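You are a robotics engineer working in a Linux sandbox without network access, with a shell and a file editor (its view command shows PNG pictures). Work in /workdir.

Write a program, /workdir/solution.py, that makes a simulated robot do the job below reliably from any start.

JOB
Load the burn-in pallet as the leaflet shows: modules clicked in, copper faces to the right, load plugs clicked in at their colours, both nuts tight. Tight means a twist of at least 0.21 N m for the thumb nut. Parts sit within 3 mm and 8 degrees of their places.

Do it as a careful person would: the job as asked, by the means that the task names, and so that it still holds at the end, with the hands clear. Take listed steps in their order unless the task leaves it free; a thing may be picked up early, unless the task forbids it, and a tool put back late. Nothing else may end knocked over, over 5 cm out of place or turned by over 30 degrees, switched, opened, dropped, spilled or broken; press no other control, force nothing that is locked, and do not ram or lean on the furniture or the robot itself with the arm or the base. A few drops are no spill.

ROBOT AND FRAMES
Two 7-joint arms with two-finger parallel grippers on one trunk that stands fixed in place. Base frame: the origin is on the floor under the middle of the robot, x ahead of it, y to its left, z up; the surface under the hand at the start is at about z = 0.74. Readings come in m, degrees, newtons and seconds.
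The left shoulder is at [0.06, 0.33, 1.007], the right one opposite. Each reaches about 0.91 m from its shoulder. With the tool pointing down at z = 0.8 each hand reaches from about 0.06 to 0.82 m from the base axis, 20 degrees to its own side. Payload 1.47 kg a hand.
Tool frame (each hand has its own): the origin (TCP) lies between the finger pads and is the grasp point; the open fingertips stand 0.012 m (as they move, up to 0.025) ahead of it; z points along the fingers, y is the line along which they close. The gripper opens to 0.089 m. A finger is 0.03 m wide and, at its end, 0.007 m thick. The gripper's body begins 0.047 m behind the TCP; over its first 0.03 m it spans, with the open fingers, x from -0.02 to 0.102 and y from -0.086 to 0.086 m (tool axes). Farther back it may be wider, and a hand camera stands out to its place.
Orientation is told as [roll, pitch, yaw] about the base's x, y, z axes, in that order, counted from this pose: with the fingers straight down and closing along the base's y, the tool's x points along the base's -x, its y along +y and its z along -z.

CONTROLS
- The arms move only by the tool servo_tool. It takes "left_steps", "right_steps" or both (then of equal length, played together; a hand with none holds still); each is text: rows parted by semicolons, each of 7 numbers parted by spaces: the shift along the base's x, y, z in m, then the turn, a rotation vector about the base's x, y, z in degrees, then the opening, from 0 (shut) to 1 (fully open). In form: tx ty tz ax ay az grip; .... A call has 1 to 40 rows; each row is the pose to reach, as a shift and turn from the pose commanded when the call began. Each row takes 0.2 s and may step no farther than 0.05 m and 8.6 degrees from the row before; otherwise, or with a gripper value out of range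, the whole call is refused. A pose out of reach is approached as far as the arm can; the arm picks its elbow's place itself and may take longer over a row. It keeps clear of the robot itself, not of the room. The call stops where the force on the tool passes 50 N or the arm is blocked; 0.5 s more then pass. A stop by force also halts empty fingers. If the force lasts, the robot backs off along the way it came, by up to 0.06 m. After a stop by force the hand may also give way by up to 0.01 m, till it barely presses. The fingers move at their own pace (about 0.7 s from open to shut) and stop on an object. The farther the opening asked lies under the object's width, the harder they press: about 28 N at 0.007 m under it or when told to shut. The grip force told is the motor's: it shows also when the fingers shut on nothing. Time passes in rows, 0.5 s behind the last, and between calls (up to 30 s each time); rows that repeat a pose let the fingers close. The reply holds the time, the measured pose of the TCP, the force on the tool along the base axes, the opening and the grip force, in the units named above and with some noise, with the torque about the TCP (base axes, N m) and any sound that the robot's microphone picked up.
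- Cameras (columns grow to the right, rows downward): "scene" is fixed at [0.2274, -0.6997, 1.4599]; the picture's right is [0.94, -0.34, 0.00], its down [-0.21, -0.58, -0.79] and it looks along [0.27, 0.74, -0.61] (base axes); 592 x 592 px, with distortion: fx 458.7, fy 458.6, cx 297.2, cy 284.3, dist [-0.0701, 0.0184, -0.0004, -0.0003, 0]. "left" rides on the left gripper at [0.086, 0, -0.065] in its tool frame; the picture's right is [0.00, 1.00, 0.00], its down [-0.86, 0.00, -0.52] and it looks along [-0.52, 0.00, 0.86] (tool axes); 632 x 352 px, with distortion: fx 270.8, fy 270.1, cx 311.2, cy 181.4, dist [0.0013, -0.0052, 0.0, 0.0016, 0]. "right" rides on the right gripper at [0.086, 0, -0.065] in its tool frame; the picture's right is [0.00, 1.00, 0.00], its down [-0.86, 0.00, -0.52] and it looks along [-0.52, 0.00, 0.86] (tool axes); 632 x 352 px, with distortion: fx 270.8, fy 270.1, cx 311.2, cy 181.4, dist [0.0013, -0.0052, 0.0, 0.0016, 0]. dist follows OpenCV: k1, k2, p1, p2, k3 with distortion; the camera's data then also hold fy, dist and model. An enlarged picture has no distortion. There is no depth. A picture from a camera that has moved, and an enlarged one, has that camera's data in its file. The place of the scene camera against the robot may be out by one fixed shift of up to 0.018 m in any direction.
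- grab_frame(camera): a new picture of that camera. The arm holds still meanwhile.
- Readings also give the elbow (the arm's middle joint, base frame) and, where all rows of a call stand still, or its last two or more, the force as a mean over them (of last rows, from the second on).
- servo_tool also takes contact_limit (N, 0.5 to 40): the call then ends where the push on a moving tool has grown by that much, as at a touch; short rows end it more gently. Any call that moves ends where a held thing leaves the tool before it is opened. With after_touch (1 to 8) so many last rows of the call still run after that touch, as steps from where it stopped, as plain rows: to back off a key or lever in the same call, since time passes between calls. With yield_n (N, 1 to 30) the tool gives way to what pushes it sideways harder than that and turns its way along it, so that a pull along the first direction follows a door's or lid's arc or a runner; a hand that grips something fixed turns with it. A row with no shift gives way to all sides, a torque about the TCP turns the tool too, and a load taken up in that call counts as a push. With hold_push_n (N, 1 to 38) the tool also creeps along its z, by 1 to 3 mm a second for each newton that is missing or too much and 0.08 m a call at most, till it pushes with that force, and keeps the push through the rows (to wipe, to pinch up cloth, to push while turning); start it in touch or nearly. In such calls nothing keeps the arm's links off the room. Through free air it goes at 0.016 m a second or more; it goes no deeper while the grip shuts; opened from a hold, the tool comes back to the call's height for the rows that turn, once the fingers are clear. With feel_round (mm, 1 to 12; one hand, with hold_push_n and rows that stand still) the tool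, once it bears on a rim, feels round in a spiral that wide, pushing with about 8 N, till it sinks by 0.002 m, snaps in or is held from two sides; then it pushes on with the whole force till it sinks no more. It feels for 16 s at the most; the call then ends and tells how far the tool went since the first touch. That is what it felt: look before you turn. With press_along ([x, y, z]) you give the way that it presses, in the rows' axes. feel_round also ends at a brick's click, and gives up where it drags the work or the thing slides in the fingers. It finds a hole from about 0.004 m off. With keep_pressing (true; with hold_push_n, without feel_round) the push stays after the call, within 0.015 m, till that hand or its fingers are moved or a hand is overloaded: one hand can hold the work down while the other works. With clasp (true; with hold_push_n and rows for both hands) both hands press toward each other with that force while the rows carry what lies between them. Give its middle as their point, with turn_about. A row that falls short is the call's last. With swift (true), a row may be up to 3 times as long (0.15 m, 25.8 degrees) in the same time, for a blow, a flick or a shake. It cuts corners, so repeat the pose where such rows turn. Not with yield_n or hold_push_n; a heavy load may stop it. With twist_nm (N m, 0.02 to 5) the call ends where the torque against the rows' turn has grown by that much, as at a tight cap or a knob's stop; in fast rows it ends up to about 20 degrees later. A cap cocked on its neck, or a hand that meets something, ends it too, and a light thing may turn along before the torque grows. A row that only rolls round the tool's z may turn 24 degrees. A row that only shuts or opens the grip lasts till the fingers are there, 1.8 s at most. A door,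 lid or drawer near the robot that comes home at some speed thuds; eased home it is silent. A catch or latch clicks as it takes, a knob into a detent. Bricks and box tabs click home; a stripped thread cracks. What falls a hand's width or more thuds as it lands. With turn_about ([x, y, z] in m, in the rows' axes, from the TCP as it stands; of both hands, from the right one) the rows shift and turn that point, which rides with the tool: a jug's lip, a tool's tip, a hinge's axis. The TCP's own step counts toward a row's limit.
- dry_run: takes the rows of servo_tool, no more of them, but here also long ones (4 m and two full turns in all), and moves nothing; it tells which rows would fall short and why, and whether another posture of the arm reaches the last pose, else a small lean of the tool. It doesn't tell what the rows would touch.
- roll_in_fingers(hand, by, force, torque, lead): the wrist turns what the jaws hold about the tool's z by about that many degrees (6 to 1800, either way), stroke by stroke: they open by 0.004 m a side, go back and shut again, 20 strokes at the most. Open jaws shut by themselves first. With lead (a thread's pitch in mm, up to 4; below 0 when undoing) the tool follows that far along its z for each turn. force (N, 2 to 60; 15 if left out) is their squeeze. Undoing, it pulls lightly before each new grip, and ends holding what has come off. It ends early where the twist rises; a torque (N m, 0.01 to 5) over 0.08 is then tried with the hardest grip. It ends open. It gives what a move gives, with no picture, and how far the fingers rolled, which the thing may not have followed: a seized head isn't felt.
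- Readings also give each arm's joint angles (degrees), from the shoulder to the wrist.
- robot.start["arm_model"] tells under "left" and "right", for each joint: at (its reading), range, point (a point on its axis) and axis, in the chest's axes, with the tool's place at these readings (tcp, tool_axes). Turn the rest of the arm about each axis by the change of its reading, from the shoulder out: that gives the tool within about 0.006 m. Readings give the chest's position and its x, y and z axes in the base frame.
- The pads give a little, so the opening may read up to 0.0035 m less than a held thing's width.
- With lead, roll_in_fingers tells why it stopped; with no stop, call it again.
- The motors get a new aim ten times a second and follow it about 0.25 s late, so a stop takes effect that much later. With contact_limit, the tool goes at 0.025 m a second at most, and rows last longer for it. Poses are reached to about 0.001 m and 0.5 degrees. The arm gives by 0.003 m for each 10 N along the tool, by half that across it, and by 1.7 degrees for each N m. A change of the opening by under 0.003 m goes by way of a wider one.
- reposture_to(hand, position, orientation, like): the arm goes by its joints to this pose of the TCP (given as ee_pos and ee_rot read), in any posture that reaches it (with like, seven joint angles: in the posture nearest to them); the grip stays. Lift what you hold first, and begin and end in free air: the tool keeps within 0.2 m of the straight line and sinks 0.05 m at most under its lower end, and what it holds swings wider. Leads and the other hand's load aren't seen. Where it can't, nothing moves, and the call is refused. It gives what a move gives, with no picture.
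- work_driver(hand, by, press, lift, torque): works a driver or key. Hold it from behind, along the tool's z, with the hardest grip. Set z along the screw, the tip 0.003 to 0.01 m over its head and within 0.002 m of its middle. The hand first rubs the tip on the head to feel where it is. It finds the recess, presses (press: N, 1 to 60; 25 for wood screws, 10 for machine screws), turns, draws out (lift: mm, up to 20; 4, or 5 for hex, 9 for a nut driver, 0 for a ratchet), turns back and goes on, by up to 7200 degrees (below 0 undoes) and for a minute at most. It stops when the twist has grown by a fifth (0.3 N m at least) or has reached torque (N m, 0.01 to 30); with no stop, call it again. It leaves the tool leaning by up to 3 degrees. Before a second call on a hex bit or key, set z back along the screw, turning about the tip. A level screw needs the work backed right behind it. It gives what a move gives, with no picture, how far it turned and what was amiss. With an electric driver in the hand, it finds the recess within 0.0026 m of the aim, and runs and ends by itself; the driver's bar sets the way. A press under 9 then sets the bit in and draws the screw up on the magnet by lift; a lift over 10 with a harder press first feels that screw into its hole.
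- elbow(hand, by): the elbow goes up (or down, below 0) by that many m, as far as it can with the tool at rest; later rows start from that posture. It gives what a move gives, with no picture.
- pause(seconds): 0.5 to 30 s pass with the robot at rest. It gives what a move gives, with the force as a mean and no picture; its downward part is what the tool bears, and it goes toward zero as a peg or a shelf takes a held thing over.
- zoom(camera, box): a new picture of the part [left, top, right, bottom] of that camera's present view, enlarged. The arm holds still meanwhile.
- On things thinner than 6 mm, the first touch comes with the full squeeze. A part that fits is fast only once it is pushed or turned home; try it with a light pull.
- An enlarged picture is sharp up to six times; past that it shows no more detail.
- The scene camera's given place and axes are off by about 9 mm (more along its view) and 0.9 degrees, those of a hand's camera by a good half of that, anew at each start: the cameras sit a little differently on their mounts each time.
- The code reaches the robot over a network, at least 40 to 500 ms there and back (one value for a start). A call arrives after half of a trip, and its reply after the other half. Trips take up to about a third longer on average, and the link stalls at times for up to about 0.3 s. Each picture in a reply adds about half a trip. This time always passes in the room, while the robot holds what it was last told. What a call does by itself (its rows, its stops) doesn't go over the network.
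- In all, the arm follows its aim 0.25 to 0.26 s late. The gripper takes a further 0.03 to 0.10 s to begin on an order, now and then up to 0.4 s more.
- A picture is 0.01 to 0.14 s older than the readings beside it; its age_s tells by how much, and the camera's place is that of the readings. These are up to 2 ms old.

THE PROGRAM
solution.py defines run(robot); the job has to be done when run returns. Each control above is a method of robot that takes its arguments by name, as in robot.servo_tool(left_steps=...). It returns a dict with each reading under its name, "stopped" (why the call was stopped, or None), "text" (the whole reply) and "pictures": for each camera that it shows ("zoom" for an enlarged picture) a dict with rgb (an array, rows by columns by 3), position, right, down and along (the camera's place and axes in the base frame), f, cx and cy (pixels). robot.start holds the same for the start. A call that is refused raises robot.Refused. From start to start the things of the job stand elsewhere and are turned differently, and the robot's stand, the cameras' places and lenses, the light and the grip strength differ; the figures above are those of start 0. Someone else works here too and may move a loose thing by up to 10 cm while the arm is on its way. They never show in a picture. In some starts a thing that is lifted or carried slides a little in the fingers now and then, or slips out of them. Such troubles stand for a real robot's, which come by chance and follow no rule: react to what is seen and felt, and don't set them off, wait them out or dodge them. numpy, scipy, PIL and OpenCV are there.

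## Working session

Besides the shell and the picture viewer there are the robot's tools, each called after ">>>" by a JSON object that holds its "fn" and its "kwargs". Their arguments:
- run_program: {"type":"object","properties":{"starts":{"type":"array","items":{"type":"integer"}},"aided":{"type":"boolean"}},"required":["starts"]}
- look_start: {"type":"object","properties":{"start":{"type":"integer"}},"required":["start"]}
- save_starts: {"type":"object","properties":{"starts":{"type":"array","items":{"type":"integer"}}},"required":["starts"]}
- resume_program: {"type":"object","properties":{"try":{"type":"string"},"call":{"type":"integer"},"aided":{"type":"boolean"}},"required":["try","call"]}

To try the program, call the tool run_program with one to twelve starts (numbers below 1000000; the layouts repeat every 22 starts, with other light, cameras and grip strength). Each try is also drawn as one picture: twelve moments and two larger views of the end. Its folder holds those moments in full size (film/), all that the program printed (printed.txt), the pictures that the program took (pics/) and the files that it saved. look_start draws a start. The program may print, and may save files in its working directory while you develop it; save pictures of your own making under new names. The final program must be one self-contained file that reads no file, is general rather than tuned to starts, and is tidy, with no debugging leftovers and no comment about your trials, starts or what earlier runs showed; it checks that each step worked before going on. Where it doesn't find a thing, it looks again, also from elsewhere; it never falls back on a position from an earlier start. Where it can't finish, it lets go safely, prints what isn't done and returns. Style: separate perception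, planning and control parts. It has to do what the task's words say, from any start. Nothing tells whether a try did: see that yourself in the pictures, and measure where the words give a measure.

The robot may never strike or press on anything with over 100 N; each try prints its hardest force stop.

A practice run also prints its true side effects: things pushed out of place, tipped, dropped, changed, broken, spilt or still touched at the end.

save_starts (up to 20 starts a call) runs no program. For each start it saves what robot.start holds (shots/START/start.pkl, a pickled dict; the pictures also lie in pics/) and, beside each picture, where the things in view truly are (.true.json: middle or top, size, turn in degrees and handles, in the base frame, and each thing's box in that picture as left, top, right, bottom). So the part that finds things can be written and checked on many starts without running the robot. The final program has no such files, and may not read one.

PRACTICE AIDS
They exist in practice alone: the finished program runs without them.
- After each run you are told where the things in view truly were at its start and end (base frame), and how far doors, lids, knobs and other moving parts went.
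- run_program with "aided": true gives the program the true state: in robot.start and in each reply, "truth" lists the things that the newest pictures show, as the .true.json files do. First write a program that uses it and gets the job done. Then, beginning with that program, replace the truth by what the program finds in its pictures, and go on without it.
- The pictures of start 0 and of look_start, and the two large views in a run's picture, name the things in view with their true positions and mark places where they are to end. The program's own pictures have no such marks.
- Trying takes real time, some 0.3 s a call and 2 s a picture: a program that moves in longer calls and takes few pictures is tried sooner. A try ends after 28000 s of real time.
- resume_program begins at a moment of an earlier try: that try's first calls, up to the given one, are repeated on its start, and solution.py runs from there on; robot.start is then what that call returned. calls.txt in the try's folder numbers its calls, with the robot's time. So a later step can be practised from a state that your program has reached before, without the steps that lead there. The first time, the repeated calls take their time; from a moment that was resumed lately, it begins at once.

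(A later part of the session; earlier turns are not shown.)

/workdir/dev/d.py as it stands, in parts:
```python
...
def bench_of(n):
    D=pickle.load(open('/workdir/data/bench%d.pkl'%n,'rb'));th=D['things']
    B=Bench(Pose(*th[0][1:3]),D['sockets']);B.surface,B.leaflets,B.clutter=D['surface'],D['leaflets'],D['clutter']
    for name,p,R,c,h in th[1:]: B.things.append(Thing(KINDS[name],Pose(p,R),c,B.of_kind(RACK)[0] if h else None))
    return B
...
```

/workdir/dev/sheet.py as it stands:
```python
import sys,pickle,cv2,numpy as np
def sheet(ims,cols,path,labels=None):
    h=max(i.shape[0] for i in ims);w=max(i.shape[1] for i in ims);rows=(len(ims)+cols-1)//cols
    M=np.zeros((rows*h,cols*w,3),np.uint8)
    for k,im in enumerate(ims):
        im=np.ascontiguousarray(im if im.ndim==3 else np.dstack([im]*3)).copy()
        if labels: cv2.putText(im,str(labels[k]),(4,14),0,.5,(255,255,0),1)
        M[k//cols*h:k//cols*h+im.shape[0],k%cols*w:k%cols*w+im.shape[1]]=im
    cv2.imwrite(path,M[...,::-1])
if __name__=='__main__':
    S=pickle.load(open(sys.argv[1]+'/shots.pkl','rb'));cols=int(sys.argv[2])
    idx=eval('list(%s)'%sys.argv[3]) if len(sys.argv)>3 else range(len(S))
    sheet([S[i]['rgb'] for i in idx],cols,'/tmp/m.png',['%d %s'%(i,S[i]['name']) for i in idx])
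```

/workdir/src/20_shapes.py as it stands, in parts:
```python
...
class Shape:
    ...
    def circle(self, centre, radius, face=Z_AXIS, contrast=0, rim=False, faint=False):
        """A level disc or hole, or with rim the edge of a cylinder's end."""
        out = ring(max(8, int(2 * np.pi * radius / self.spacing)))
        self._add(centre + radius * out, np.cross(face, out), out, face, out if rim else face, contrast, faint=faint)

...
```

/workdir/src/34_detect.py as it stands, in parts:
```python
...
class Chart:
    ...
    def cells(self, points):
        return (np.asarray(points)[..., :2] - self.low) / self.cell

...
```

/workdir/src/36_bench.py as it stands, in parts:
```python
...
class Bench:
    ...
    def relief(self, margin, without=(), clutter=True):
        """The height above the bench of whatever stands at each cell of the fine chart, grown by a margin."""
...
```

```bash
cd /workdir && cat src/34_detect* src/36_bench*
```

```text
# =============================================================================
# Perception: finding things
# =============================================================================

AREA = ((0.15, -0.75), (1.05, 0.85))


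class Chart:
    """A square grid over a piece of the bench; rows run along x, columns along y."""

    def __init__(self, low, high, cell):
        self.low, self.cell = np.array(low[:2], float), cell
        self.shape = tuple(np.int32(np.ceil((np.array(high[:2]) - self.low) / cell)))

    def cells(self, points):
        return (np.asarray(points)[..., :2] - self.low) / self.cell

    def places(self, cells):
        return self.low + np.asarray(cells) * self.cell

    def lookup(self, values, points):
        rows, columns = np.moveaxis(np.clip(np.int32(self.cells(points) + 0.5), 0, np.array(self.shape) - 1), -1, 0)
        return values[rows, columns]

    def points(self):
        return self.places(np.dstack(np.indices(self.shape)))

    def draw(self, values, corners, value, margin):
        """Fill the convex outline of some corners, grown by a margin."""
        outline = cv2.convexHull(np.int32(16 * self.cells(corners)[:, ::-1]))
        cv2.fillConvexPoly(values, outline, value, shift=4)
        cv2.polylines(values, [outline], True, value, max(1, round(2 * margin / self.cell)), shift=4)

    def flatten(self, view, image, height, border=cv2.BORDER_REPLICATE):
        """An image of a view, laid onto a level plane."""
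        inverse = view.pose.inverse()
        lens = np.array([(view.f, 0, view.centre[0]), (0, view.f, view.centre[1]), (0, 0, 1)])
        plane = np.column_stack([self.cell * inverse.R[:, 1], self.cell * inverse.R[:, 0], inverse((*self.low, height))])
        flags = cv2.INTER_LINEAR | cv2.WARP_INVERSE_MAP
        return cv2.warpPerspective(image, lens @ plane, self.shape[::-1], flags=flags, borderMode=border)

    def marked(self, view, mask, height):
        """The cells of a level plane that lie well inside a mask of a view."""
        return cv2.erode(self.flatten(view, np.uint8(mask), height, cv2.BORDER_CONSTANT), np.ones((3, 3))) > 0

    def edge_directions(self, views, height):
        """The direction across edges on a level plane, as a complex number of twice the angle, fused over views."""
        total, weight = np.zeros(self.shape, np.complex64), np.zeros(self.shape, np.float32)
        for view in views:
            flat = self.flatten(view, cv2.GaussianBlur(np.float32(view.rgb), None, 0.7), height)
            gx, gy = cv2.Sobel(flat, -1, 0, 1, scale=1 / 8), cv2.Sobel(flat, -1, 1, 0, scale=1 / 8)
            xx, yy, xy = (cv2.transform(product, np.ones((1, 3))) for product in (gx * gx, gy * gy, gx * gy))
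            seen = self.marked(view, view.clear, height)
            total += (xx - yy + 2j * xy) * seen / (xx + yy + 3 * (2 * WEAK_EDGE) ** 2)
            weight += seen
        return total / (weight + 0.2)


class Matcher:
    """Slides patterns of weighted cells over a chart's values."""

    def __init__(self, values):
        self.shape = values.shape
        self.spectrum = fft.fft2(np.complex64(values), [fft.next_fast_len(count + 40) for count in self.shape])

    def match(self, cells, weights):
        pattern = np.zeros_like(self.spectrum)
        np.add.at(pattern, tuple((np.int32(np.round(cells[:, :2])) % pattern.shape).T), weights)
        return fft.ifft2(self.spectrum * fft.fft2(pattern).conj()).real[:self.shape[0], :self.shape[1]]


def disc(radius):
    return cv2.getStructuringElement(cv2.MORPH_ELLIPSE, (2 * int(radius) + 1,) * 2)


def outline_from_above(kind, rest):
    """A resting thing's pose about the middle of its top, and that top's edge points, directions and height."""
    pose = kind.resting(rest, 0, 0, 0, 0)
    points, tangents, *_ = kind.shape.edges_from(pose.inverse()(100 * Z_AXIS))
    points, tangents = pose(points), tangents @ pose.R.T
    height = np.median(points[:, 2])
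    level, near = (np.abs(points[:, 2] - height) < limit for limit in (0.002, 0.01))
    middle = (points[level].min(axis=0) + points[level].max(axis=0)) / 2 * (1, 1, 0)
    return pose.shifted(-middle), points[near] - middle, np.arctan2(tangents[near, 1], tangents[near, 0]), height


def candidates(kind, rest, views, chart, floor, allowed, count):
    """Places where the edges in the pictures match the top of a resting thing: its poses there, turned each way."""
    pose, points, directions, height = outline_from_above(kind, rest)
    edges = Matcher(chart.edge_directions(views, floor + height))
    yaws = np.linspace(0, 180, min(int(kind.shape.radius / chart.cell) + 8, 60), endpoint=False)
    turns = (0, 90, 180, 270) if kind in (PLUG, SINK) else (0, 180)
    if kind.is_round and abs(rest[2, 2]) > 0.5:
        yaws = turns = [0.0]
    elif kind is PLUG:
        yaws = np.hstack([yaws, yaws + 180])
    best, best_yaw = np.zeros(chart.shape, np.float32), np.zeros(chart.shape)
    for yaw in yaws:
        across = -np.exp(2j * (directions + np.radians(yaw)))
        score = edges.match(points @ turn(Z_AXIS, yaw).T / chart.cell, across / len(across))
        best_yaw[score > best], best = yaw, np.maximum(score, best)
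    best *= allowed
    peaks = np.argwhere((best == ndimage.maximum_filter(best, 9)) & (best > 0.12))
    peaks = peaks[np.argsort(-best[tuple(peaks.T)])[:count]]
    return [[flat_pose(*chart.places(cell), floor, best_yaw[tuple(cell)] + more) * pose for more in turns]
            for cell in peaks]


def views_of(point, views, count):
    """The few views that show a point best."""
    views = [view for view in views if view.sees(point[None])[0]]
    return sorted(views, key=lambda view: np.linalg.norm(view.pose.p - point))[:count]


def settle_on_edges(kind, pose, views, covers=(), shift=0.008, degrees=8.0):
    """The nearby pose, at the same height, that best fits the pictures; and how well it does."""
    if kind.is_round and abs(pose.R[2, 2]) > 0.5:
        degrees = 0.0
    freedom = slack((shift, shift, 0), (0, 0, min(degrees, np.degrees(1.5 * shift / kind.shape.radius))))
    pose = fit_shape(kind.shape, search_shape(kind.shape, pose, views, freedom, covers), views, freedom, covers=covers)
    return pose, likeness(kind.shape, pose, views, covers)


def detect(kind, rest, views, chart, floor, allowed, count):
    """Likely poses of a kind of thing, each with its likeness."""
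    found = []
    for poses in candidates(kind, rest, views, chart, floor, allowed, 25 * count):
        near = views_of(poses[0](kind.middle), views, 4)
        poses = [pose for pose in poses if near and tone_support(kind.shape, pose, near) > 0.4]
        if poses:
            pose, match = max((settle_on_edges(kind, pose, near) for pose in poses), key=lambda fit: fit[1])
            found.append((pose, match * (0.8 if len(near) == 1 else 1.0)))
        if len(found) >= 2 * count + 3:
            break
    return sorted(found, key=lambda fit: -fit[1])


def guess_pallet(views, floor):
    """Where a rectangle of the pallet's size holds the most green: its pose, turned either way."""
    chart, height = Chart(*AREA, 0.004), floor + BOARD_TOP * MM
    green = sum(np.float32(chart.marked(view, has_tone(view.hsv, "green") & view.clear, height)) for view in views)
    seen = sum(np.float32(chart.marked(view, view.clear, height)) for view in views)
    share, guesses = Matcher(np.minimum(2 * green / np.maximum(seen, 1), 1)), []
    points = np.array(list(grid(range(-188, 189, 4), range(-104, 105, 4), [0])))
    weights = np.where((np.abs(points) < PALLET.high).all(axis=1), 1.0, -1.0)
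    for yaw in range(0, 180, 2):
        score = share.match(points @ turn(Z_AXIS, yaw).T * MM / chart.cell, weights)
        guesses.append((score.max(), *chart.places(np.unravel_index(score.argmax(), score.shape)), yaw))
    _, x, y, yaw = max(guesses)
    return [flat_pose(x, y, floor, yaw + more) for more in (0, 180)]


def calibrate(guesses, close_views, other_views):
    """Correct a camera's mount on the pallet; returns the pallet's pose and how well it fits."""
    fits = []
    for guess in guesses:
        close_views[0].camera.mount = Pose()
        pose = search_shape(PALLET.shape, guess, close_views[:1], slack((0.016, 0.016, 0), (0, 0, 3)))
        for views, reaches in ((close_views, (12, 10, 8, 6, 6, 4, 4, 3, 2, 2)), (close_views + other_views, (2, 1.5, 1))):
            pose = fit_shape(PALLET.shape, pose, views, slack((0.02, 0.02, 0.005), (0, 0, 5)), reaches,
                             mount_freedom=slack((0.005,) * 3, (0.6,) * 3))
        fits.append((edge_support(PALLET.shape, pose, close_views), pose, close_views[0].camera.mount))
    support, pose, close_views[0].camera.mount = max(fits, key=lambda fit: fit[0])
    return pose, support


def colour_votes(points, views, covers):
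    """How often the points show each of the plugs' colours."""
    seen = [(view, points[view.sees(points, covers)]) for view in views]
    hsv = np.vstack([np.zeros((1, 3))] + [view.colours_at(spots) for view, spots in seen if len(spots)])
    return np.array([has_tone(hsv, colour).mean() for colour in COLOURS])


def read_labels(pallet, views):
    """The socket that belongs to each colour, from the labels on the pallet."""
    labels = [pallet(np.array(list(grid((x - 10, x, x + 10), (LABEL_Y - 2,), (BOARD_TOP,)))) * MM) for x in SLOT_X]
    votes = np.array([colour_votes(label, views, [(pallet, PALLET.shape.solids)]) for label in labels])
    return {COLOURS[colour]: SLOT_X[socket] for socket, colour in zip(*linear_sum_assignment(-votes))}


def plug_colour(pose, views):
    points = np.vstack([pose(PLUG.shape.spots_from(pose.inverse()(view.pose.p))[0]) for view in views])
    return COLOURS[colour_votes(points, views, [(pose, PLUG.shape.solids)]).argmax()]
# =============================================================================
# Perception: the state of the bench
# =============================================================================

ROUGH_FLOOR = 0.74
CHART, FINE_CHART = Chart(*AREA, 0.002), Chart(*AREA, 0.001)
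CLUTTER_LEVELS = np.arange(0.0, 0.081, 0.01)
LEAFLET_SLOPE, LEAFLET_TOP = 1.74, 0.27
SURE, DOUBTFUL = 0.5, 0.35


class Bench:
    """Where the known things are, and how high everything else stands above the bench."""

    def __init__(self, pallet, sockets):
        self.floor, self.sockets = pallet.p[2], sockets
        self.pallet = Thing(PALLET, pallet)
        self.things = [self.pallet]
        self.surface = np.zeros(CHART.shape, bool)
        self.leaflets, self.clutter = np.zeros((2, *CHART.shape), np.float32)

    def of_kind(self, kind):
        return [thing for thing in self.things if thing.kind is kind]

    def loose(self, kind):
        return [thing for thing in self.of_kind(kind) if thing.holder is not self.pallet]

    def missing(self):
        return [kind for kind, count in {RACK: 1, **PARTS}.items() if len(self.of_kind(kind)) < count]

    def put(self, thing, pose):
        """Note a thing's new pose, and that of all it holds."""
        for held in self.things:
            if held.holder is thing:
                held.pose = pose * thing.pose.inverse() * held.pose
        thing.pose = pose

    def forget(self, thing):
        self.things = [other for other in self.things if thing not in (other, other.holder)]

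    def covers(self, thing):
        """The things that may hide a thing from a camera."""
        near = [other for other in self.things if other is not thing
                and np.linalg.norm(other.middle - thing.middle) < 0.06 + other.kind.shape.radius + thing.kind.shape.radius]
        return [(other.pose, other.kind.shape.solids) for other in near]

    def relief(self, margin, without=(), clutter=True):
        """The height above the bench of whatever stands at each cell of the fine chart, grown by a margin."""
        pieces = [thing.pose(piece) for thing in self.things if thing not in without for piece in thing.kind.pieces]
        heights = np.zeros(FINE_CHART.shape, np.float32)
        for corners in sorted(pieces, key=lambda corners: corners[:, 2].max()):
            FINE_CHART.draw(heights, corners, corners[:, 2].max() - self.floor + margin, margin)
        rest = cv2.dilate(np.maximum(self.leaflets, self.clutter * clutter), disc(margin / CHART.cell))
        return np.maximum(heights, cv2.resize(rest + margin * (rest > 0), FINE_CHART.shape[::-1]))

    def free_spots(self):
        """For each cell of the chart, how far the bare bench reaches around it."""
        bare = self.surface & (self.relief(0.0)[::2, ::2] == 0)
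        return cv2.distanceTransform(np.uint8(bare), cv2.DIST_L2, 5) * CHART.cell

    def map_surface(self, views):
        """Find how far the bench reaches, and the leaflets that lean on it."""
        bare = np.any([CHART.marked(view, has_tone(view.hsv, "bench") & view.clear, self.floor) for view in views], axis=0)
        rows, columns = (np.flatnonzero(bare.sum(axis=axis) * CHART.cell > 0.25) for axis in (1, 0))
        self.surface[rows[0]:rows[-1], columns[0]:columns[-1]] = True
        white = sum(np.int32(CHART.marked(view, has_tone(view.hsv, "white") & view.clear, self.floor)) for view in views)
        seen = sum(np.int32(CHART.marked(view, view.clear, self.floor)) for view in views)
        paper = np.uint8((2 * white >= seen) & (seen > 0) & self.surface & ~bare & (self.relief(0.0)[::2, ::2] == 0))
        for outline in cv2.findContours(cv2.morphologyEx(paper, cv2.MORPH_OPEN, disc(1)), cv2.RETR_EXTERNAL, 1)[0]:
            if min(cv2.minAreaRect(outline)[1]) * CHART.cell > 0.04 and outline[:, 0, 1].max() > rows[-1] - 10:
                card = cv2.fillConvexPoly(np.zeros(CHART.shape, np.uint8), cv2.convexHull(outline), 1)
                behind_foot = np.cumsum(np.maximum.accumulate(card, axis=0), axis=0, dtype=np.float32) * CHART.cell
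                self.leaflets = np.maximum(self.leaflets, np.minimum(LEAFLET_SLOPE * behind_foot, LEAFLET_TOP))

    def unexplained(self, view, relief):
        """The pixels of a view that show neither the bare bench nor anything in a relief."""
        pixels = np.dstack(np.meshgrid(*(np.arange(2, count, 4) for count in view.size)))
        known = ~CHART.lookup(self.surface, view.lift(pixels, self.floor))
        for height in np.arange(0.002, min(LEAFLET_TOP, view.pose.p[2] - self.floor), 0.006):
            known |= FINE_CHART.lookup(relief, view.lift(pixels, self.floor + height)) > height
        known = cv2.resize(np.uint8(known), tuple(view.size), interpolation=cv2.INTER_NEAREST) > 0
        return view.clear & ~known & ~has_tone(view.hsv, "bench")

    def map_clutter(self, views):
        """Carve out the things that belong to no known kind, where the views show the bench."""
        relief = self.relief(0.005, clutter=False)
        masks = [(view, has_tone(view.hsv, "bench") & view.clear, self.unexplained(view, relief)) for view in views]
        standing = np.any([CHART.marked(view, odd, self.floor) for view, _, odd in masks], axis=0)
        heights = np.zeros(CHART.shape, np.float32)
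        for level in CLUTTER_LEVELS:
            standing &= ~np.any([CHART.marked(view, bare, self.floor + level) for view, bare, _ in masks], axis=0)
            standing = cv2.morphologyEx(np.uint8(standing), cv2.MORPH_OPEN, disc(1)) > 0
            heights[standing] = level + CLUTTER_LEVELS[1]
        seen = sum(np.int32(CHART.marked(view, view.clear, self.floor)) for view in views)
        self.clutter = np.where(seen >= 2, heights, np.maximum(heights, self.clutter))

    def confirm(self, thing, views):
        """Refit a thing to the views; False if they show that it is no longer there."""
        covers = self.covers(thing)
        pose, match = settle_on_edges(thing.kind, thing.pose, views, covers, shift=0.004, degrees=4.0)
        if match > DOUBTFUL:
            self.put(thing, pose)
        return match > DOUBTFUL

    def add(self, found):
        """Take in the likeliest of the things found, as far as they are missing and leave each other room."""
        for match, thing in sorted(found, key=lambda entry: -entry[0]):
            taken = any(thing.overlaps(other) and other is not thing.holder for other in self.things)
            twice = thing.colour and any(other.colour == thing.colour for other in self.things)
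            if match > SURE and thing.kind in self.missing() and not taken and not twice:
                self.things.append(thing)

    def search(self, views, low=AREA[0], high=AREA[1], tipped=False):
        """Look for the missing things in a part of the bench: lying as usual, or tipped."""
        chart = Chart(np.maximum(low, AREA[0]), np.minimum(high, AREA[1]), CHART.cell)
        points = chart.points()
        allowed = CHART.lookup(self.surface, points) & (FINE_CHART.lookup(self.relief(0.0, clutter=False), points) == 0)
        found = []
        for kind in self.missing():
            count = PARTS.get(kind, 1) - len(self.of_kind(kind))
            for rest in kind.rests[1:] if tipped else kind.rests[:1]:
                for pose, match in detect(kind, rest, views, chart, self.floor, allowed, count):
                    colour = plug_colour(pose, views_of(pose.p, views, 4)) if kind is PLUG else ""
                    found.append((match, Thing(kind, pose, colour)))
        self.add(found)
        self.add(self.racked_plugs(views))
        return found

    def racked_plugs(self, views):
        for rack, y in grid(self.of_kind(RACK), RACK_Y):
            plug = Thing(PLUG, rack.pose * Pose(np.array([0, y, RACK_TOP]) * MM), holder=rack)
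            near = views_of(plug.middle, views, 4)
            if near:
                plug.pose, match = settle_on_edges(PLUG, plug.pose, near, self.covers(plug), shift=0.002)
                plug.colour = plug_colour(plug.pose, near)
                yield match, plug
```

```bash
cd /workdir && cat src/40_kin* src/50_arm* dev/load.py dev/d.py dev/t5.py dev/survey_run.py
```

```text
# =============================================================================
# Planning: what the arms can reach
# =============================================================================

TOOL_DOWN = np.diag([-1.0, 1.0, -1.0])
SHOULDER = {"left": np.array([0.06, 0.33, 1.007]), "right": np.array([0.06, -0.33, 1.007])}
JOINT_SIGN = {"left": np.array([-1, 1, -1, 1, -1, 1, -1]), "right": np.ones(7)}
UPPER_ARM = np.array([0.0525, 0.0, 0.293])
FOREARM = np.array([-0.0775, 0.0, 0.3425])
WRIST_TO_TCP = np.array([-0.076, 0.0, 0.2468])
LONGEST_REACH = 0.641
JOINT_LOW = np.array([-165, -100, -165, 30, -120, -80, -160])
JOINT_HIGH = np.array([165, 105, 165, 172, 120, 160, 160])
LAST_JOINT_TRIALS = np.arange(-160.0, 161.0, 8.0)


def tool_rotation(yaw, tilt=0.0):
    """Fingers down, turned by yaw, then leaned by tilt so that the camera side rises."""
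    return turn(Z_AXIS, yaw) @ turn(Y_AXIS, tilt) @ TOOL_DOWN


def _stacked_turn(axis, radians):
    i, j = ((1, 2), (2, 0), (0, 1))[axis]
    matrix = np.zeros(np.shape(radians) + (3, 3))
    matrix[..., axis, axis] = 1.0
    matrix[..., i, i] = matrix[..., j, j] = np.cos(radians)
    matrix[..., j, i] = np.sin(radians)
    matrix[..., i, j] = -np.sin(radians)
    return matrix


def best_postures(hand, poses):
    """For each tool pose the easiest posture and its strain, which is infinite where there is none."""
    R = np.array([pose.R for pose in poses]) @ np.diag([-1.0, -1.0, 1.0])
    p = np.array([pose.p for pose in poses]) - SHOULDER[hand]
    q7 = np.radians(LAST_JOINT_TRIALS)
    R6 = R[:, None] @ _stacked_turn(2, -q7)
    wrist = p[:, None] - R6 @ WRIST_TO_TCP
    reach = np.linalg.norm(wrist, axis=2)
    a, b = np.linalg.norm(UPPER_ARM), np.linalg.norm(FOREARM)
    straight = np.arctan2(UPPER_ARM[0], UPPER_ARM[2]) - np.arctan2(FOREARM[0], FOREARM[2])
    q4 = straight + np.arccos(np.clip((reach ** 2 - a * a - b * b) / (2 * a * b), -1, 1))
    in_forearm = _stacked_turn(1, -q4) @ UPPER_ARM + FOREARM
    in_wrist = np.einsum("nkij,nki->nkj", R6, wrist)
    sine = -in_wrist[..., 1] / in_forearm[..., 0]
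    q5 = np.arcsin(np.clip(sine, -1, 1))
    q6 = np.arctan2(in_forearm[..., 0] * np.cos(q5), in_forearm[..., 2])
    q6 -= np.arctan2(in_wrist[..., 0], in_wrist[..., 2])
    R3 = R6 @ _stacked_turn(1, -q6) @ _stacked_turn(2, -q5) @ _stacked_turn(1, -q4)
    q1, q3 = np.arctan2(R3[..., 1, 2], R3[..., 0, 2]), np.arctan2(R3[..., 2, 1], -R3[..., 2, 0])
    q2 = np.arccos(np.clip(R3[..., 2, 2], -1, 1))
    flip = np.abs(q3) > np.pi / 2
    q = np.stack([q1 + np.pi * flip, np.where(flip, -q2, q2), q3 + np.pi * flip, q4, q5, q6, q7 + 0 * q1], axis=2)
    q = wrap(np.degrees(q))
    elbow_height = (R3 @ UPPER_ARM)[..., 2]
    elbow_up = unit(R3 @ UPPER_ARM - wrist * (np.einsum("nki,nki->nk", R3 @ UPPER_ARM, wrist) / reach ** 2)[..., None])
    valid = (reach < LONGEST_REACH) & (np.abs(sine) < 0.98) & ((q > JOINT_LOW) & (q < JOINT_HIGH)).all(axis=2)
    valid &= (elbow_height > -0.06) & (wrist[..., 2] > -0.16)
    strain = (1 - elbow_up[..., 2]) + 0.5 * (q[..., 4] / 90) ** 2 + 0.3 * (q[..., 6] / 160) ** 4
    strain += (np.maximum(reach - 0.60, 0) / 0.04) ** 2 + (np.maximum(q[..., 3] - 150, 0) / 20) ** 2
    strain = np.where(valid, strain, np.inf)
    best, rows = strain.argmin(axis=1), np.arange(len(poses))
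    return q[rows, best] * JOINT_SIGN[hand], strain[rows, best]


def split_rotation(R):
    """A tool rotation as a lean from straight down (a rotation vector, radians) and a spin in degrees."""
    axis = np.cross(-Z_AXIS, R[:, 2])
    lean = unit(axis) * np.arctan2(np.linalg.norm(axis), -R[2, 2])
    return lean, Pose(R=Rotation.from_rotvec(-lean).as_matrix() @ R @ TOOL_DOWN).yaw


def bearing(hand, point):
    """The direction from a shoulder to a point, in degrees."""
    x, y, _ = point - SHOULDER[hand]
    return np.degrees(np.arctan2(y, x))


def wrist_bearing(hand, pose):
    return bearing(hand, pose.p - WRIST_TO_TCP[2] * pose.R[:, 2])


def wrist_spin(hand, pose, last_joint):
    """The tool's spin, unwrapped so that it agrees with an angle of the arm's last joint."""
    expected = wrist_bearing(hand, pose) + 180.0 - last_joint * JOINT_SIGN[hand][6]
    return expected + wrap(split_rotation(pose.R)[1] - expected)


def swing_path(hand, start, last_joint, goal):
    """Poses along a straight line, spun the way round that keeps the last joint inside its range."""
    goal_joints, strain = best_postures(hand, [goal])
    spin_from = wrist_spin(hand, start, last_joint)
    spin_to = wrist_spin(hand, goal, goal_joints[0, 6] if np.isfinite(strain[0]) else 0.0)
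    lean_from, lean_to = split_rotation(start.R)[0], split_rotation(goal.R)[0]
    swing = abs(spin_to - spin_from) + np.degrees(np.linalg.norm(lean_to - lean_from))
    steps = int(np.ceil(max(swing / 8.0, start.gap(goal)[0] / 0.046, 1)))
    path = []
    for s in np.linspace(0, 1, steps + 1)[1:]:
        lean = Rotation.from_rotvec(lean_from + s * (lean_to - lean_from)).as_matrix()
        path.append(Pose(start.p + s * (goal.p - start.p), lean @ tool_rotation(spin_from + s * (spin_to - spin_from))))
    return path
# =============================================================================
# Control: one arm
# =============================================================================

FULL_OPENING = 0.089
ROW_SHIFT, ROW_TURN, CALL_ROWS, CALL_TURN = 0.047, 8.2, 40, 160.0
WHOLE_PICTURE = (0, 0, 632, 352)


class Arm:
    """Moves one hand through absolute poses and keeps its latest readings."""

    def __init__(self, robot, hand):
        self.robot, self.hand = robot, hand
        self.reply = robot.start
        self.offsets = [np.zeros(3)]
        self.aim, self.steady_moves = self.reading, 0
        self.opening = FULL_OPENING

    def _read(self, name):
        return self.reply[f"{self.hand}_{name}"]

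    @property
    def reading(self):
        return Pose(self._read("ee_pos"), Rotation.from_euler("xyz", self._read("ee_rot"), degrees=True).as_matrix() @ TOOL_DOWN)

    @property
    def offset(self):
        """What to add to the arm's readings so that they agree with its camera's places."""
        return np.median(self.offsets[-15:], axis=0)

    @property
    def pose(self):
        return self.reading.shifted(self.offset)

    @property
    def target(self):
        """The pose that the arm was last told to hold."""
        return self.aim.shifted(self.offset)

    @property
    def joints(self):
        return np.array(self._read("joint angles"))

    @property
    def width(self):
        return self._read("gripper_width")

    @property
    def force(self):
        return np.array(self.reply.get(f"{self.hand}_mean force") or self._read("force"))

    @property
    def torque(self):
        return np.array(self._read("ft_torque"))

    @property
    def heard_click(self):
        return any(word in str(self.reply.get("heard", "")) for word in ("snap", "click"))

    def _take(self, reply, aim=None):
        """Note a reply. Where the commanded pose is not known, the readings are averaged to find it."""
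        self.reply = reply
        distance, angle = aim.gap(self.reading) if aim else (np.inf, np.inf)
        if reply["stopped"] or distance > 0.004 or angle > 1.5:
            self.aim, self.steady_moves = self.reading, 0
            return False
        self.steady_moves = min(self.steady_moves + 1, 6)
        self.aim = aim.toward(self.reading, 1.0 / (self.steady_moves + 1))
        return True

    def _servo(self, poses, **options):
        grip = np.clip(self.opening / FULL_OPENING, 0.0, 1.0)
        rows = [(*(pose.p - self.aim.p), *rotation_vector(pose.R @ self.aim.R.T), grip) for pose in poses]
        text = "; ".join(" ".join(f"{value:.5f}" for value in row) for row in rows)
        return self.robot.servo_tool(**{f"{self.hand}_steps": text}, **options)

    def follow(self, path, step=ROW_SHIFT, **options):
        """Move through the poses of a path; True if the hand arrived."""
        path = [self.aim] + [pose.shifted(-self.offset) for pose in path]
        rows = evenly_spaced(path, step, ROW_TURN)
        while rows:
            call = list(itertools.takewhile(lambda pose: self.aim.gap(pose)[1] < CALL_TURN, rows[:CALL_ROWS]))
            rows = rows[len(call):]
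            if not self._take(self._servo(call, **options), call[-1]):
                return False
        return True

    def move(self, pose, **options):
        return self.follow([pose], **options)

    def touch(self, pose, force, step=0.005):
        """Move slowly toward a pose; True if something was met on the way."""
        return not self.move(pose, step=step, contact_limit=force)

    def jump(self, pose):
        """Go to a pose by the joints, into the easiest posture."""
        joints, strain = best_postures(self.hand, [pose])
        like = {"like": joints[0].tolist()} if np.isfinite(strain[0]) else {}
        aim = pose.shifted(-self.offset)
        angles = Rotation.from_matrix(aim.R @ TOOL_DOWN).as_euler("xyz", degrees=True)
        self.steady_moves = 6
        reply = self.robot.reposture_to(hand=self.hand, position=aim.p.tolist(), orientation=angles.tolist(), **like)
        return self._take(reply, aim)

    def set_fingers(self, opening):
        self.opening = opening
        self.reply = self._servo([self.aim] * 2)

    def rest(self, seconds=0.5):
        self.reply = self.robot.pause(seconds=seconds)

    def picture(self, box=WHOLE_PICTURE):
        picture = self.robot.zoom(camera=self.hand, box=[int(round(v)) for v in box])["pictures"]["zoom"]
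        self.offsets.append(View(picture,None,0).tool.p - self.reading.p)
        return picture
"""Executes the source parts into the importing module (development)."""
import os,glob
os.environ['OPENBLAS_NUM_THREADS']='1'
def load(ns,skip=()):
    for f in sorted(glob.glob('/workdir/src/*.py')):
        if not any(k in f for k in skip): exec(compile(open(f).read(),f,'exec'),ns)
    ns['np'].set_printoptions(precision=4,suppress=True,linewidth=200)
"""Offline data access (development)."""
import sys,pickle,time; sys.path.insert(0,'/workdir/dev')
from load import load
load(globals())
from sheet import sheet
def data(n):
    S=pickle.load(open('/workdir/data/shots%d.pkl'%n,'rb'));T=pickle.load(open('/workdir/data/truth%d.pkl'%n,'rb'))
    cams={h:Camera() for h in('left','right')}
    return [View(s,cams[s['cam']],.0888) for s in S],T,cams
def draw(view,things,scale=1,covers=()):
    im=cv2.resize(view.rgb,None,fx=scale,fy=scale,interpolation=cv2.INTER_CUBIC)
    for shape,pose in things:
        P=pose(shape.edges_from(pose.inverse()(view.pose.p))[0]);P=P[view.sees(P,covers)]
        for u,v in view.project(P)[0]: cv2.circle(im,(int(((u+.5)*scale-.5)*16),int(((v+.5)*scale-.5)*16)),10,(255,0,255),-1,cv2.LINE_AA,4)
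    return im
def calibrated(n):
    V,T,cams=data(n);r,m=pickle.load(open('/workdir/data/cal.pkl','rb'))[n]
    for h in cams: cams[h].mount=Pose(*m[h])
    return V,T,cams,Pose(*r[0]).toward(Pose(*r[1]),.5)
def prepared(n):
    V,T,cams,P=calibrated(n);r,m=pickle.load(open('/workdir/data/cal.pkl','rb'))[n]
    for i,h in enumerate(cams): cams[h].shift=P.p-r[i][0]; balance_white(V[10*i:10*i+6])
    return V,T,cams,P
KINDS={k.name:k for k in (PALLET,RACK,*PARTS)}
def bench_of(n):
    D=pickle.load(open('/workdir/data/bench%d.pkl'%n,'rb'));th=D['things']
    B=Bench(Pose(*th[0][1:3]),D['sockets']);B.surface,B.leaflets,B.clutter=D['surface'],D['leaflets'],D['clutter']
    for name,p,R,c,h in th[1:]: B.things.append(Thing(KINDS[name],Pose(p,R),c,B.of_kind(RACK)[0] if h else None))
    return B
def crop(view,thing,size=44,scale=3,over=True,label=''):
    u,v=view.project(thing.middle)[0];im=draw(view,[(thing.kind.shape,thing.pose)] if over else [],scale)
    im=cv2.getRectSubPix(im,(2*size*scale,2*size*scale),(float(u*scale),float(v*scale)));cv2.putText(im,label,(3,14),0,.5,(255,255,0),1);return im
from d import *
ims=[]
for n in eval(sys.argv[1]):
    V,T,cams=data(n);S=V[:6]+V[10:16];t0=time.time()
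    for i in (0,10): balance_white(V[i:i+6])
    G=guess_pallet(S,ROUGH_FLOOR);r=[]
    for i in (0,10):
        p,s=calibrate(G,V[i+6:i+10],V[i:i+6]);r.append((p,s));G=[p]
    P=r[0][0].toward(r[1][0],.5)
    for (p,s),c in zip(r,cams.values()): c.shift=P.p-p.p
    B=Bench(P,read_labels(P,V));t1=time.time();B.map_surface(S);F=B.search(S);t2=time.time();B.map_clutter(S)
    t=[t for t in T if t['name']=='burn-in pallet'][0]
    print('layout',n,'%.2f %.2f'%(r[0][1],r[1][1]),round(wrap(P.yaw-t['yaw']),1),[c[0] for c in sorted(B.sockets,key=B.sockets.get)],'missing',[k.name for k in B.missing()],'t %.0f %.0f %.0f'%(t1-t0,t2-t1,time.time()-t2))
    o=[]
    for kind in (RACK,*PARTS):
        ok=[m for m,t in F if t.kind is kind and t in B.things];bad=[m for m,t in F if t.kind is kind and not any(t.overlaps(x) for x in B.things if x.kind is kind)]
        o.append('%s %.2f/%.2f'%(kind.name.split()[-1],min(ok+[1]),max(bad+[0])))
    print('    ',' '.join(o),'racked',[('%.2f'%m) for m,t in B.racked_plugs(S)])
    for t in T:
        d,x=min(((np.linalg.norm((x.middle-t['centre'])[:2]),x) for x in B.things),key=lambda e:e[0])
        if d>.002 or x.kind.name not in t['name'] or x.colour not in t['name'] or (x.kind is MODULE and abs(wrap(x.pose.yaw-t['yaw']))>2): print('     ??',t['name'],t['centre'],t['yaw'],x,x.middle,x.pose.yaw)
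    pickle.dump(dict(floor=B.floor,sockets=B.sockets,surface=B.surface,leaflets=B.leaflets,clutter=B.clutter,things=[(x.kind.name,x.pose.p,x.pose.R,x.colour,x.holder is not None) for x in B.things]),open('/workdir/data/bench%d.pkl'%n,'wb'))
import sys,time,pickle; sys.path.insert(0,'/workdir/dev')
from load import load
load(globals())
def run(robot):
    t0=time.time(); log=open('log.txt','w'); shots=[]; truth={}
    arms={h:Arm(robot,h) for h in ('left','right')}
    def park(h): return Pose((.30,.55 if h=='left' else -.55,1.06),tool_rotation(180+(35 if h=='left' else -35),0))
    def go(a,pose):
        ok=a.follow(swing_path(a.hand,a.target,a.joints[6],pose)); q,s=best_postures(a.hand,[pose])
        print(a.hand,ok,pose.p,a.joints,q[0].round(0),s.round(2),file=log,flush=True)
    def shot(a,name):
        a.rest()
        r=robot.zoom(camera=a.hand,box=list(WHOLE_PICTURE)); p=dict(r['pictures']['zoom']); p.update(cam=a.hand,name=name,reading={k:v for k,v in a.reply.items() if k not in('pictures','text','truth','arm_model')})
        for t in r.get('truth') or []: truth[(t['name'],tuple(t['centre']))]=t
        shots.append(p)
    def survey(h):
        ys=(.47,.17) if h=='left' else (-.42,-.12)
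        for x,y in ((.44,ys[0]),(.59,ys[0]),(.74,ys[0]),(.74,ys[1]),(.59,ys[1]),(.44,ys[1])):
            t={.44:20,.59:31,.74:31}[x]; R=tool_rotation(180,t)
            go(arms[h],Pose(np.array([x+(.03 if t==20 else 0),y,1.08])-R@NOMINAL_CAMERA.p,R)); shot(arms[h],'survey')
    def cal(h):
        P=np.array([t for k,t in truth.items() if k[0]=='burn-in pallet'][0]['centre']); P[2]=.755
        b=bearing(h,P)
        for dy,t,d in ((0,31,.26),(80,5,.27),(0,-10,.25),(-80,5,.27)):
            for k in range(12):
                pose=viewing_pose(P-k*.012*unit((P-SHOULDER[h])*[1,1,0]),d,b+180+dy,t)
                if best_postures(h,[pose])[1][0]<1.5: break
            go(arms[h],pose); shot(arms[h],'cal')
    for h in arms: arms[h].jump(park(h))
    for h in arms:
        survey(h); cal(h); go(arms[h],park(h))
    pickle.dump(shots,open('shots.pkl','wb')); pickle.dump(list(truth.values()),open('truth.pkl','wb'))
    print(t0,time.time(),file=log,flush=True)
```

View /workdir/start0/pics/000_scene.png

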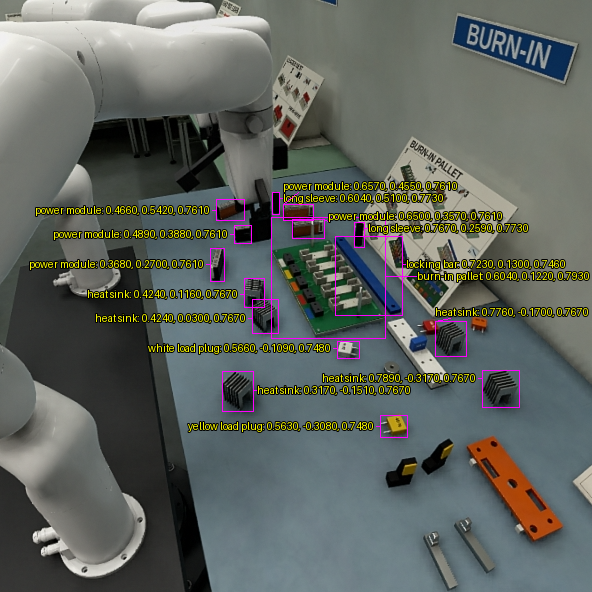

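```bash
cd /workdir && cat dev/xlib.py dev/sheet.py dev/sheet2.py; ls runs; cat shots/0/pics/*scene*.true.json | head -60
```

```text
"""Exploration helpers (development only)."""
import numpy as np, pickle, time
from scipy.spatial.transform import Rotation as Rot
np.set_printoptions(precision=4, suppress=True, linewidth=200)
R0=np.diag([-1.,1,-1])
def Rx(a): return Rot.from_euler('x',a,degrees=True).as_matrix()
def Ry(a): return Rot.from_euler('y',a,degrees=True).as_matrix()
def Rz(a): return Rot.from_euler('z',a,degrees=True).as_matrix()
def ori(yaw,tilt=0,side=0): return Rz(yaw)@Ry(tilt)@Rx(side)@R0
def rpy(R): return Rot.from_matrix(R@R0).as_euler('xyz',degrees=True)
def from_rpy(e): return Rot.from_euler('xyz',e,degrees=True).as_matrix()@R0
SH={'left':np.array([.06,.33,1.007]),'right':np.array([.06,-.33,1.007])}
E=np.array([.0525,0,.293]);F=np.array([-.0775,0,.3425]);T6=np.array([-.076,0,.2468])
LIM=np.array([[-175,175],[-116,118],[-175,175],[-3,181],[-175,175],[-95,178],[-175,175.]])
def ik(hand,p,R):
    out=[]
    for q7 in np.arange(-170,171,2.):
        R6=R@np.diag([-1,-1,1])@Rz(-q7); d=p-R6@T6-SH[hand]
        c=(d@d-E@E-F@F)/(2*np.linalg.norm(E)*np.linalg.norm(F))
        if abs(c)>1: continue
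        q4=22.91+np.degrees(np.arccos(c)); W4=Ry(-q4)@E+F; d6=R6.T@d
        s=-d6[1]/W4[0]
        if abs(s)>1: continue
        q5=np.arcsin(s)
        q6=np.degrees(np.arctan2(W4[0]*np.cos(q5),W4[2])-np.arctan2(d6[0],d6[2])); q6=(q6+180)%360-180
        q5=np.degrees(q5)
        R3=R6@Ry(-q6)@Rz(-q5)@Ry(-q4)
        a,b,c=Rot.from_matrix(R3).as_euler('ZYZ',degrees=True)
        for q in ([a,b,c],[(a+360)%360-180,-b,(c+360)%360-180]):
            q=np.array(q+[q4,q5,q6,q7])
            if hand=='left': q=q*[-1,1,-1,1,-1,1,-1]
            if np.all(q>LIM[:,0]+3) and np.all(q<LIM[:,1]-3): out.append((abs(q5)+.2*abs(q[2]),q))
    return min(out,key=lambda t:t[0])[1] if out else None
CAMP=np.array([.086,0,-.065]); CAMA=np.array([-.5165,0,.8563])
class X:
    def __init__(s,robot):
        s.r=robot; s.last=robot.start; s.grip={'left':1,'right':1}; s.n=0; s.f=open('log.txt','w'); s.shots=[]
    def log(s,*a): print(*a,file=s.f,flush=True)
    def pose(s,h): return np.array(s.last[h+'_ee_pos']),from_rpy(s.last[h+'_ee_rot'])
    def rep(s,h,tag=''):
        r=s.last; p=np.array(r[h+'_ee_pos'])
        if getattr(s,'frame',None): p=s.frame(p)
        extra=[l[:110] for l in r['text'].split('\n') if not l.startswith(('left_','right_','chest','time_s','left joints','right joints','stops so far'))]
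        s.log('%-14s'%tag,h[0],r['time_s'],np.round(p,4 if not getattr(s,'frame',None) else 1),r[h+'_ee_rot'],'F',r.get(h+'_mean force') or r[h+'_force'],'T',r[h+'_ft_torque'],'w',r[h+'_gripper_width'],r[h+'_grip_force'],extra or '')
    def jump(s,h,p,R):
        q=ik(h,np.array(p),R)
        kw={} if q is None else dict(like=[float(v) for v in q])
        s.last=s.r.reposture_to(hand=h,position=[float(v) for v in p],orientation=[float(v) for v in rpy(R)],**kw); s.rep(h,'jump')
    def rows(s,h,rows,tag='',**kw):
        txt=';'.join(' '.join('%.5f'%v for v in r) for r in rows); s.grip[h]=rows[-1][6]
        s.last=s.r.servo_tool(**{h+'_steps':txt},**kw); s.rep(h,tag); return s.last
    def move(s,h,p=None,R=None,grip=None,step=.045,hold=1,tag='move',**kw):
        p0,Ra=s.pose(h); p=p0 if p is None else np.array(p); R=Ra if R is None else R
        return s.rel(h,p-p0,Rot.from_matrix(R@Ra.T).as_rotvec(degrees=True),grip,step,hold,tag,**kw)
    def rel(s,h,d,rv=(0,0,0),grip=None,step=.045,hold=1,tag='rel',**kw):
        d=np.array(d,float);rv=np.array(rv,float)
        n=max(1,int(np.ceil(max(np.linalg.norm(d)/step,np.linalg.norm(rv)/8.2))))
        g=s.grip[h] if grip is None else grip
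        return s.rows(h,[[*(d*min(1,i/n)),*(rv*min(1,i/n)),g] for i in range(1,n+1+hold)],tag,**kw)
    def fingers(s,h,w): return s.rows(h,[[0,0,0,0,0,0,max(0,min(1,w/.089))]]*2,'grip')
    def view_pose(s,T,d,R): return np.array(T)-d*(R@CAMA)-R@CAMP,R
    def look(s,h,T,d,R,jump=False):
        p,R=s.view_pose(T,d,R)
        (s.jump if jump else s.move)(h,p,R)
        s.last=s.r.pause(seconds=.5)
    def shot(s,cam,name,z=1,c=None):
        if z==1: r=s.r.grab_frame(camera=cam); pic=r['pictures'][cam]
        else:
            W,H=(592,592) if cam=='scene' else (632,352)
            c=c if c is not None else (W/2,H/2)
            x=min(max(c[0],W/2/z),W-W/2/z);y=min(max(c[1],H/2/z),H-H/2/z)
            r=s.r.zoom(camera=cam,box=[int(round(v)) for v in (x-W/2/z,y-H/2/z,x+W/2/z,y+H/2/z)]); pic=r['pictures']['zoom']
        pic=dict(pic); pic['cam']=cam; pic['name']=name; pic['reading']={k:v for k,v in s.last.items() if k not in('pictures','text','truth','arm_model')}; pic['truth']=r.get('truth')
        s.shots.append(pic); pickle.dump(s.shots,open('shots.pkl','wb'))
        return pic
    def shot_at(s,cam,name,z,P):
        if cam=='scene': q=s.r.start['pictures'].get('scene') or s.scene; v=np.array(P)-q['position']; c=(q['cx']+q['f']*(v@q['right'])/(v@q['along']),q['cy']+q['f']*(v@q['down'])/(v@q['along']))
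        else:
            p,R=s.pose(cam); v=R.T@(np.array(P)-p)-CAMP; dn=np.array([-.8563,0,-.5165]); c=(311.2+270.8*v[1]/(v@CAMA),181.4+270.1*(v@dn)/(v@CAMA))
        return s.shot(cam,name,z,c)

class Y(X):
    """Tracks the commanded pose."""
    def __init__(s,robot):
        super().__init__(robot); s.C={h:list(s.pose(h)) for h in ('left','right')}
    def jump(s,h,p,R): super().jump(h,p,R); s.C[h]=[np.array(p,float),R]
    def rows(s,h,rows,tag='',**kw):
        r=super().rows(h,rows,tag,**kw)
        if r['stopped'] or 'hold_push_n' in kw or 'out of reach' in r['text']: s.C[h]=list(s.pose(h))
        else: s.C[h]=[s.C[h][0]+rows[-1][:3],Rot.from_rotvec(rows[-1][3:6],degrees=True).as_matrix()@s.C[h][1]]
        return r
    def move(s,h,p=None,R=None,grip=None,step=.045,hold=0,tag='move',**kw):
        p0,Ra=s.C[h]; p=p0 if p is None else np.array(p); R=Ra if R is None else R
        return s.rel(h,p-p0,Rot.from_matrix(R@Ra.T).as_rotvec(degrees=True),grip,step,hold,tag,**kw)
    def full(s): s.log('    ',[l for l in s.last['text'].split('\n') if not l.startswith(('left_','right_','chest','time_s','left joints','right joints','stops so far'))])
    def down(s,h,dz,lim,tag,step=.005): s.rel(h,[0,0,-dz],step=step,hold=0,contact_limit=lim,tag=tag)
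    def feel(s,h,N,w,n=3,**kw): s.rows(h,[[0,0,0,0,0,0,0]]*n,'feel',hold_push_n=N,feel_round=w,**kw)
    def push(s,h,N,n=10,**kw): s.rows(h,[[0,0,0,0,0,0,0]]*n,'push %d'%N,hold_push_n=N,**kw)
import sys,pickle,cv2,numpy as np
def sheet(ims,cols,path,labels=None):
    h=max(i.shape[0] for i in ims);w=max(i.shape[1] for i in ims);rows=(len(ims)+cols-1)//cols
    M=np.zeros((rows*h,cols*w,3),np.uint8)
    for k,im in enumerate(ims):
        im=np.ascontiguousarray(im if im.ndim==3 else np.dstack([im]*3)).copy()
        if labels: cv2.putText(im,str(labels[k]),(4,14),0,.5,(255,255,0),1)
        M[k//cols*h:k//cols*h+im.shape[0],k%cols*w:k%cols*w+im.shape[1]]=im
    cv2.imwrite(path,M[...,::-1])
if __name__=='__main__':
    S=pickle.load(open(sys.argv[1]+'/shots.pkl','rb'));cols=int(sys.argv[2])
    idx=eval('list(%s)'%sys.argv[3]) if len(sys.argv)>3 else range(len(S))
    sheet([S[i]['rgb'] for i in idx],cols,'/tmp/m.png',['%d %s'%(i,S[i]['name']) for i in idx])
import sys,pickle; sys.path.insert(0,'/workdir/dev')
from sheet import sheet
S=pickle.load(open('/workdir/data/shots%s.pkl'%sys.argv[1],'rb'));cols=int(sys.argv[2]);idx=eval('list(%s)'%sys.argv[3])
sheet([S[i]['rgb'] for i in idx],cols,'/tmp/m.png',['%d %s'%(i,S[i]['name']) for i in idx])
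002_start0
003_start0
004_start0
004_start3
005_start22
006_start22
007_start22
008_start22
009_start22
010_start22
011_start1
011_start2
011_start3
011_start4
011_start5
011_start6
012_start0
012_start10
012_start11
012_start12
012_start13
012_start14
012_start15
012_start16
012_start17
012_start7
012_start8
012_start9
013_start18
013_start19
014_start16
014_start4
015_start3
015_start4
{"time_s": 0.0, "things": [{"name": "burn-in pallet", "centre": [0.604, 0.122, 0.793], "size": [0.34, 0.17, 0.106], "yaw": -91.0, "tilt": 0, "foot_top_z": [0.74, 0.846], "box": [271, 217, 385, 338]}, {"name": "locking bar", "centre": [0.723, 0.13, 0.746], "size": [0.33, 0.028, 0.012], "yaw": -90.0, "tilt": 0, "foot_top_z": [0.74, 0.752], "box": [335, 236, 402, 315]}, {"name": "heat sink", "centre": [0.424, 0.116, 0.767], "size": [0.038, 0.041, 0.054], "yaw": -30.0, "tilt": 0, "foot_top_z": [0.74, 0.794], "box": [244, 278, 264, 307]}, {"name": "heat sink", "centre": [0.424, 0.03, 0.767], "size": [0.038, 0.041, 0.054], "yaw": -160.0, "tilt": 0, "foot_top_z": [0.74, 0.794], "box": [252, 299, 278, 333]}, {"name": "heat sink", "centre": [0.317, -0.151, 0.767], "size": [0.038, 0.041, 0.054], "yaw": 35.0, "tilt": 0, "foot_top_z": [0.74, 0.794], "box": [222, 371, 253, 411]}, {"name": "heat sink", "centre": [0.789, -0.317, 0.767], "size": [0.038, 0.041, 0.054], "yaw": 173.0, "tilt": 0, "foot_top_z": [0.74, 0.794], "box": [482, 370, 519, 407]}, {"name": "heat sink", "centre": [0.776, -0.17, 0.767], "size": [0.038, 0.041, 0.054], "yaw": -174.0, "tilt": 0, "foot_top_z": [0.74, 0.794], "box": [435, 321, 466, 356]}, {"name": "long sleeve", "centre": [0.604, 0.51, 0.773], "size": [0.022, 0.022, 0.066], "yaw": -125.0, "tilt": 0, "foot_top_z": [0.74, 0.806], "box": [272, 192, 279, 214]}, {"name": "long sleeve",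 "centre": [0.767, 0.259, 0.773], "size": [0.022, 0.022, 0.066], "yaw": 113.0, "tilt": 0, "foot_top_z": [0.74, 0.806], "box": [354, 222, 364, 247]}, {"name": "power module", "centre": [0.368, 0.27, 0.761], "size": [0.02, 0.09, 0.042], "yaw": 160.0, "tilt": 0, "foot_top_z": [0.74, 0.782], "box": [210, 248, 224, 281]}, {"name": "power module", "centre": [0.489, 0.388, 0.761], "size": [0.02, 0.09, 0.042], "yaw": 87.0, "tilt": 0, "foot_top_z": [0.74, 0.782], "box": [234, 225, 251, 243]}, {"name": "power module", "centre": [0.466, 0.542, 0.761], "size": [0.02, 0.09, 0.042], "yaw": -68.0, "tilt": 0, "foot_top_z": [0.74, 0.782], "box": [216, 199, 244, 220]}, {"name": "power module", "centre": [0.65, 0.357, 0.761], "size": [0.02, 0.09, 0.042], "yaw": -95.0, "tilt": 0, "foot_top_z": [0.74, 0.782], "box": [292, 219, 324, 238]}, {"name": "power module", "centre": [0.657, 0.455, 0.761], "size": [0.02, 0.09, 0.042], "yaw": -101.0, "tilt": 0, "foot_top_z": [0.74, 0.782], "box": [283, 204, 313, 220]}, {"name": "white load plug", "centre": [0.566, -0.109, 0.748], "size": [0.032, 0.016, 0.042], "yaw": -125.0, "tilt": 90, "foot_top_z": [0.74, 0.756], "box": [337, 341, 359, 358]}, {"name": "yellow load plug", "centre": [0.563, -0.308, 0.748], "size": [0.032, 0.016, 0.042], "yaw": 82.0, "tilt": 90, "foot_top_z": [0.74, 0.756], "box": [380, 415, 407, 437]}]}
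```

```bash
cd /workdir/dev && cat > maps.py <<'EOF'
from d import *
def render(B,scale=.5):
    h=B.relief(0.0);im=np.zeros(h.shape+(3,),np.uint8)
    s=cv2.resize(np.uint8(B.surface),h.shape[::-1])>0;im[s]=(70,90,110)
    c=cv2.resize(B.clutter,h.shape[::-1]);l=cv2.resize(B.leaflets,h.shape[::-1])
    im[h>0]=np.clip(90+h[h>0,None]*1500,0,255)
    im[c>0]=np.clip(np.c_[140+c[c>0]*1500,c[c>0]*2500,0*c[c>0]],0,255)
    im[l>0]=np.clip(np.c_[l[l>0]*900,l[l>0]*900,200+0*l[l>0]],0,255)
    im=np.ascontiguousarray(im[::-1,::-1]);H,W=h.shape
    for t in B.things:
        r,cc=FINE_CHART.cells(t.middle);cv2.putText(im,(t.colour[:1] or t.kind.name.split()[-1][:2]),(int(W-cc),int(H-r)),0,.9,(0,255,0),2)
    for hand in SHOULDER:
        r,cc=FINE_CHART.cells(SHOULDER[hand]);cv2.circle(im,(int(W-cc),int(H-r)),717,(255,255,0),1)
    return cv2.resize(im,None,fx=scale,fy=scale,interpolation=cv2.INTER_AREA)
if __name__=='__main__':
    N=list(eval(sys.argv[1]));sheet([render(bench_of(n),.42) for n in N],3,'/tmp/m.png',N)
EOF
python3 maps.py "range(0,12)"
```

```text
(no output)
```

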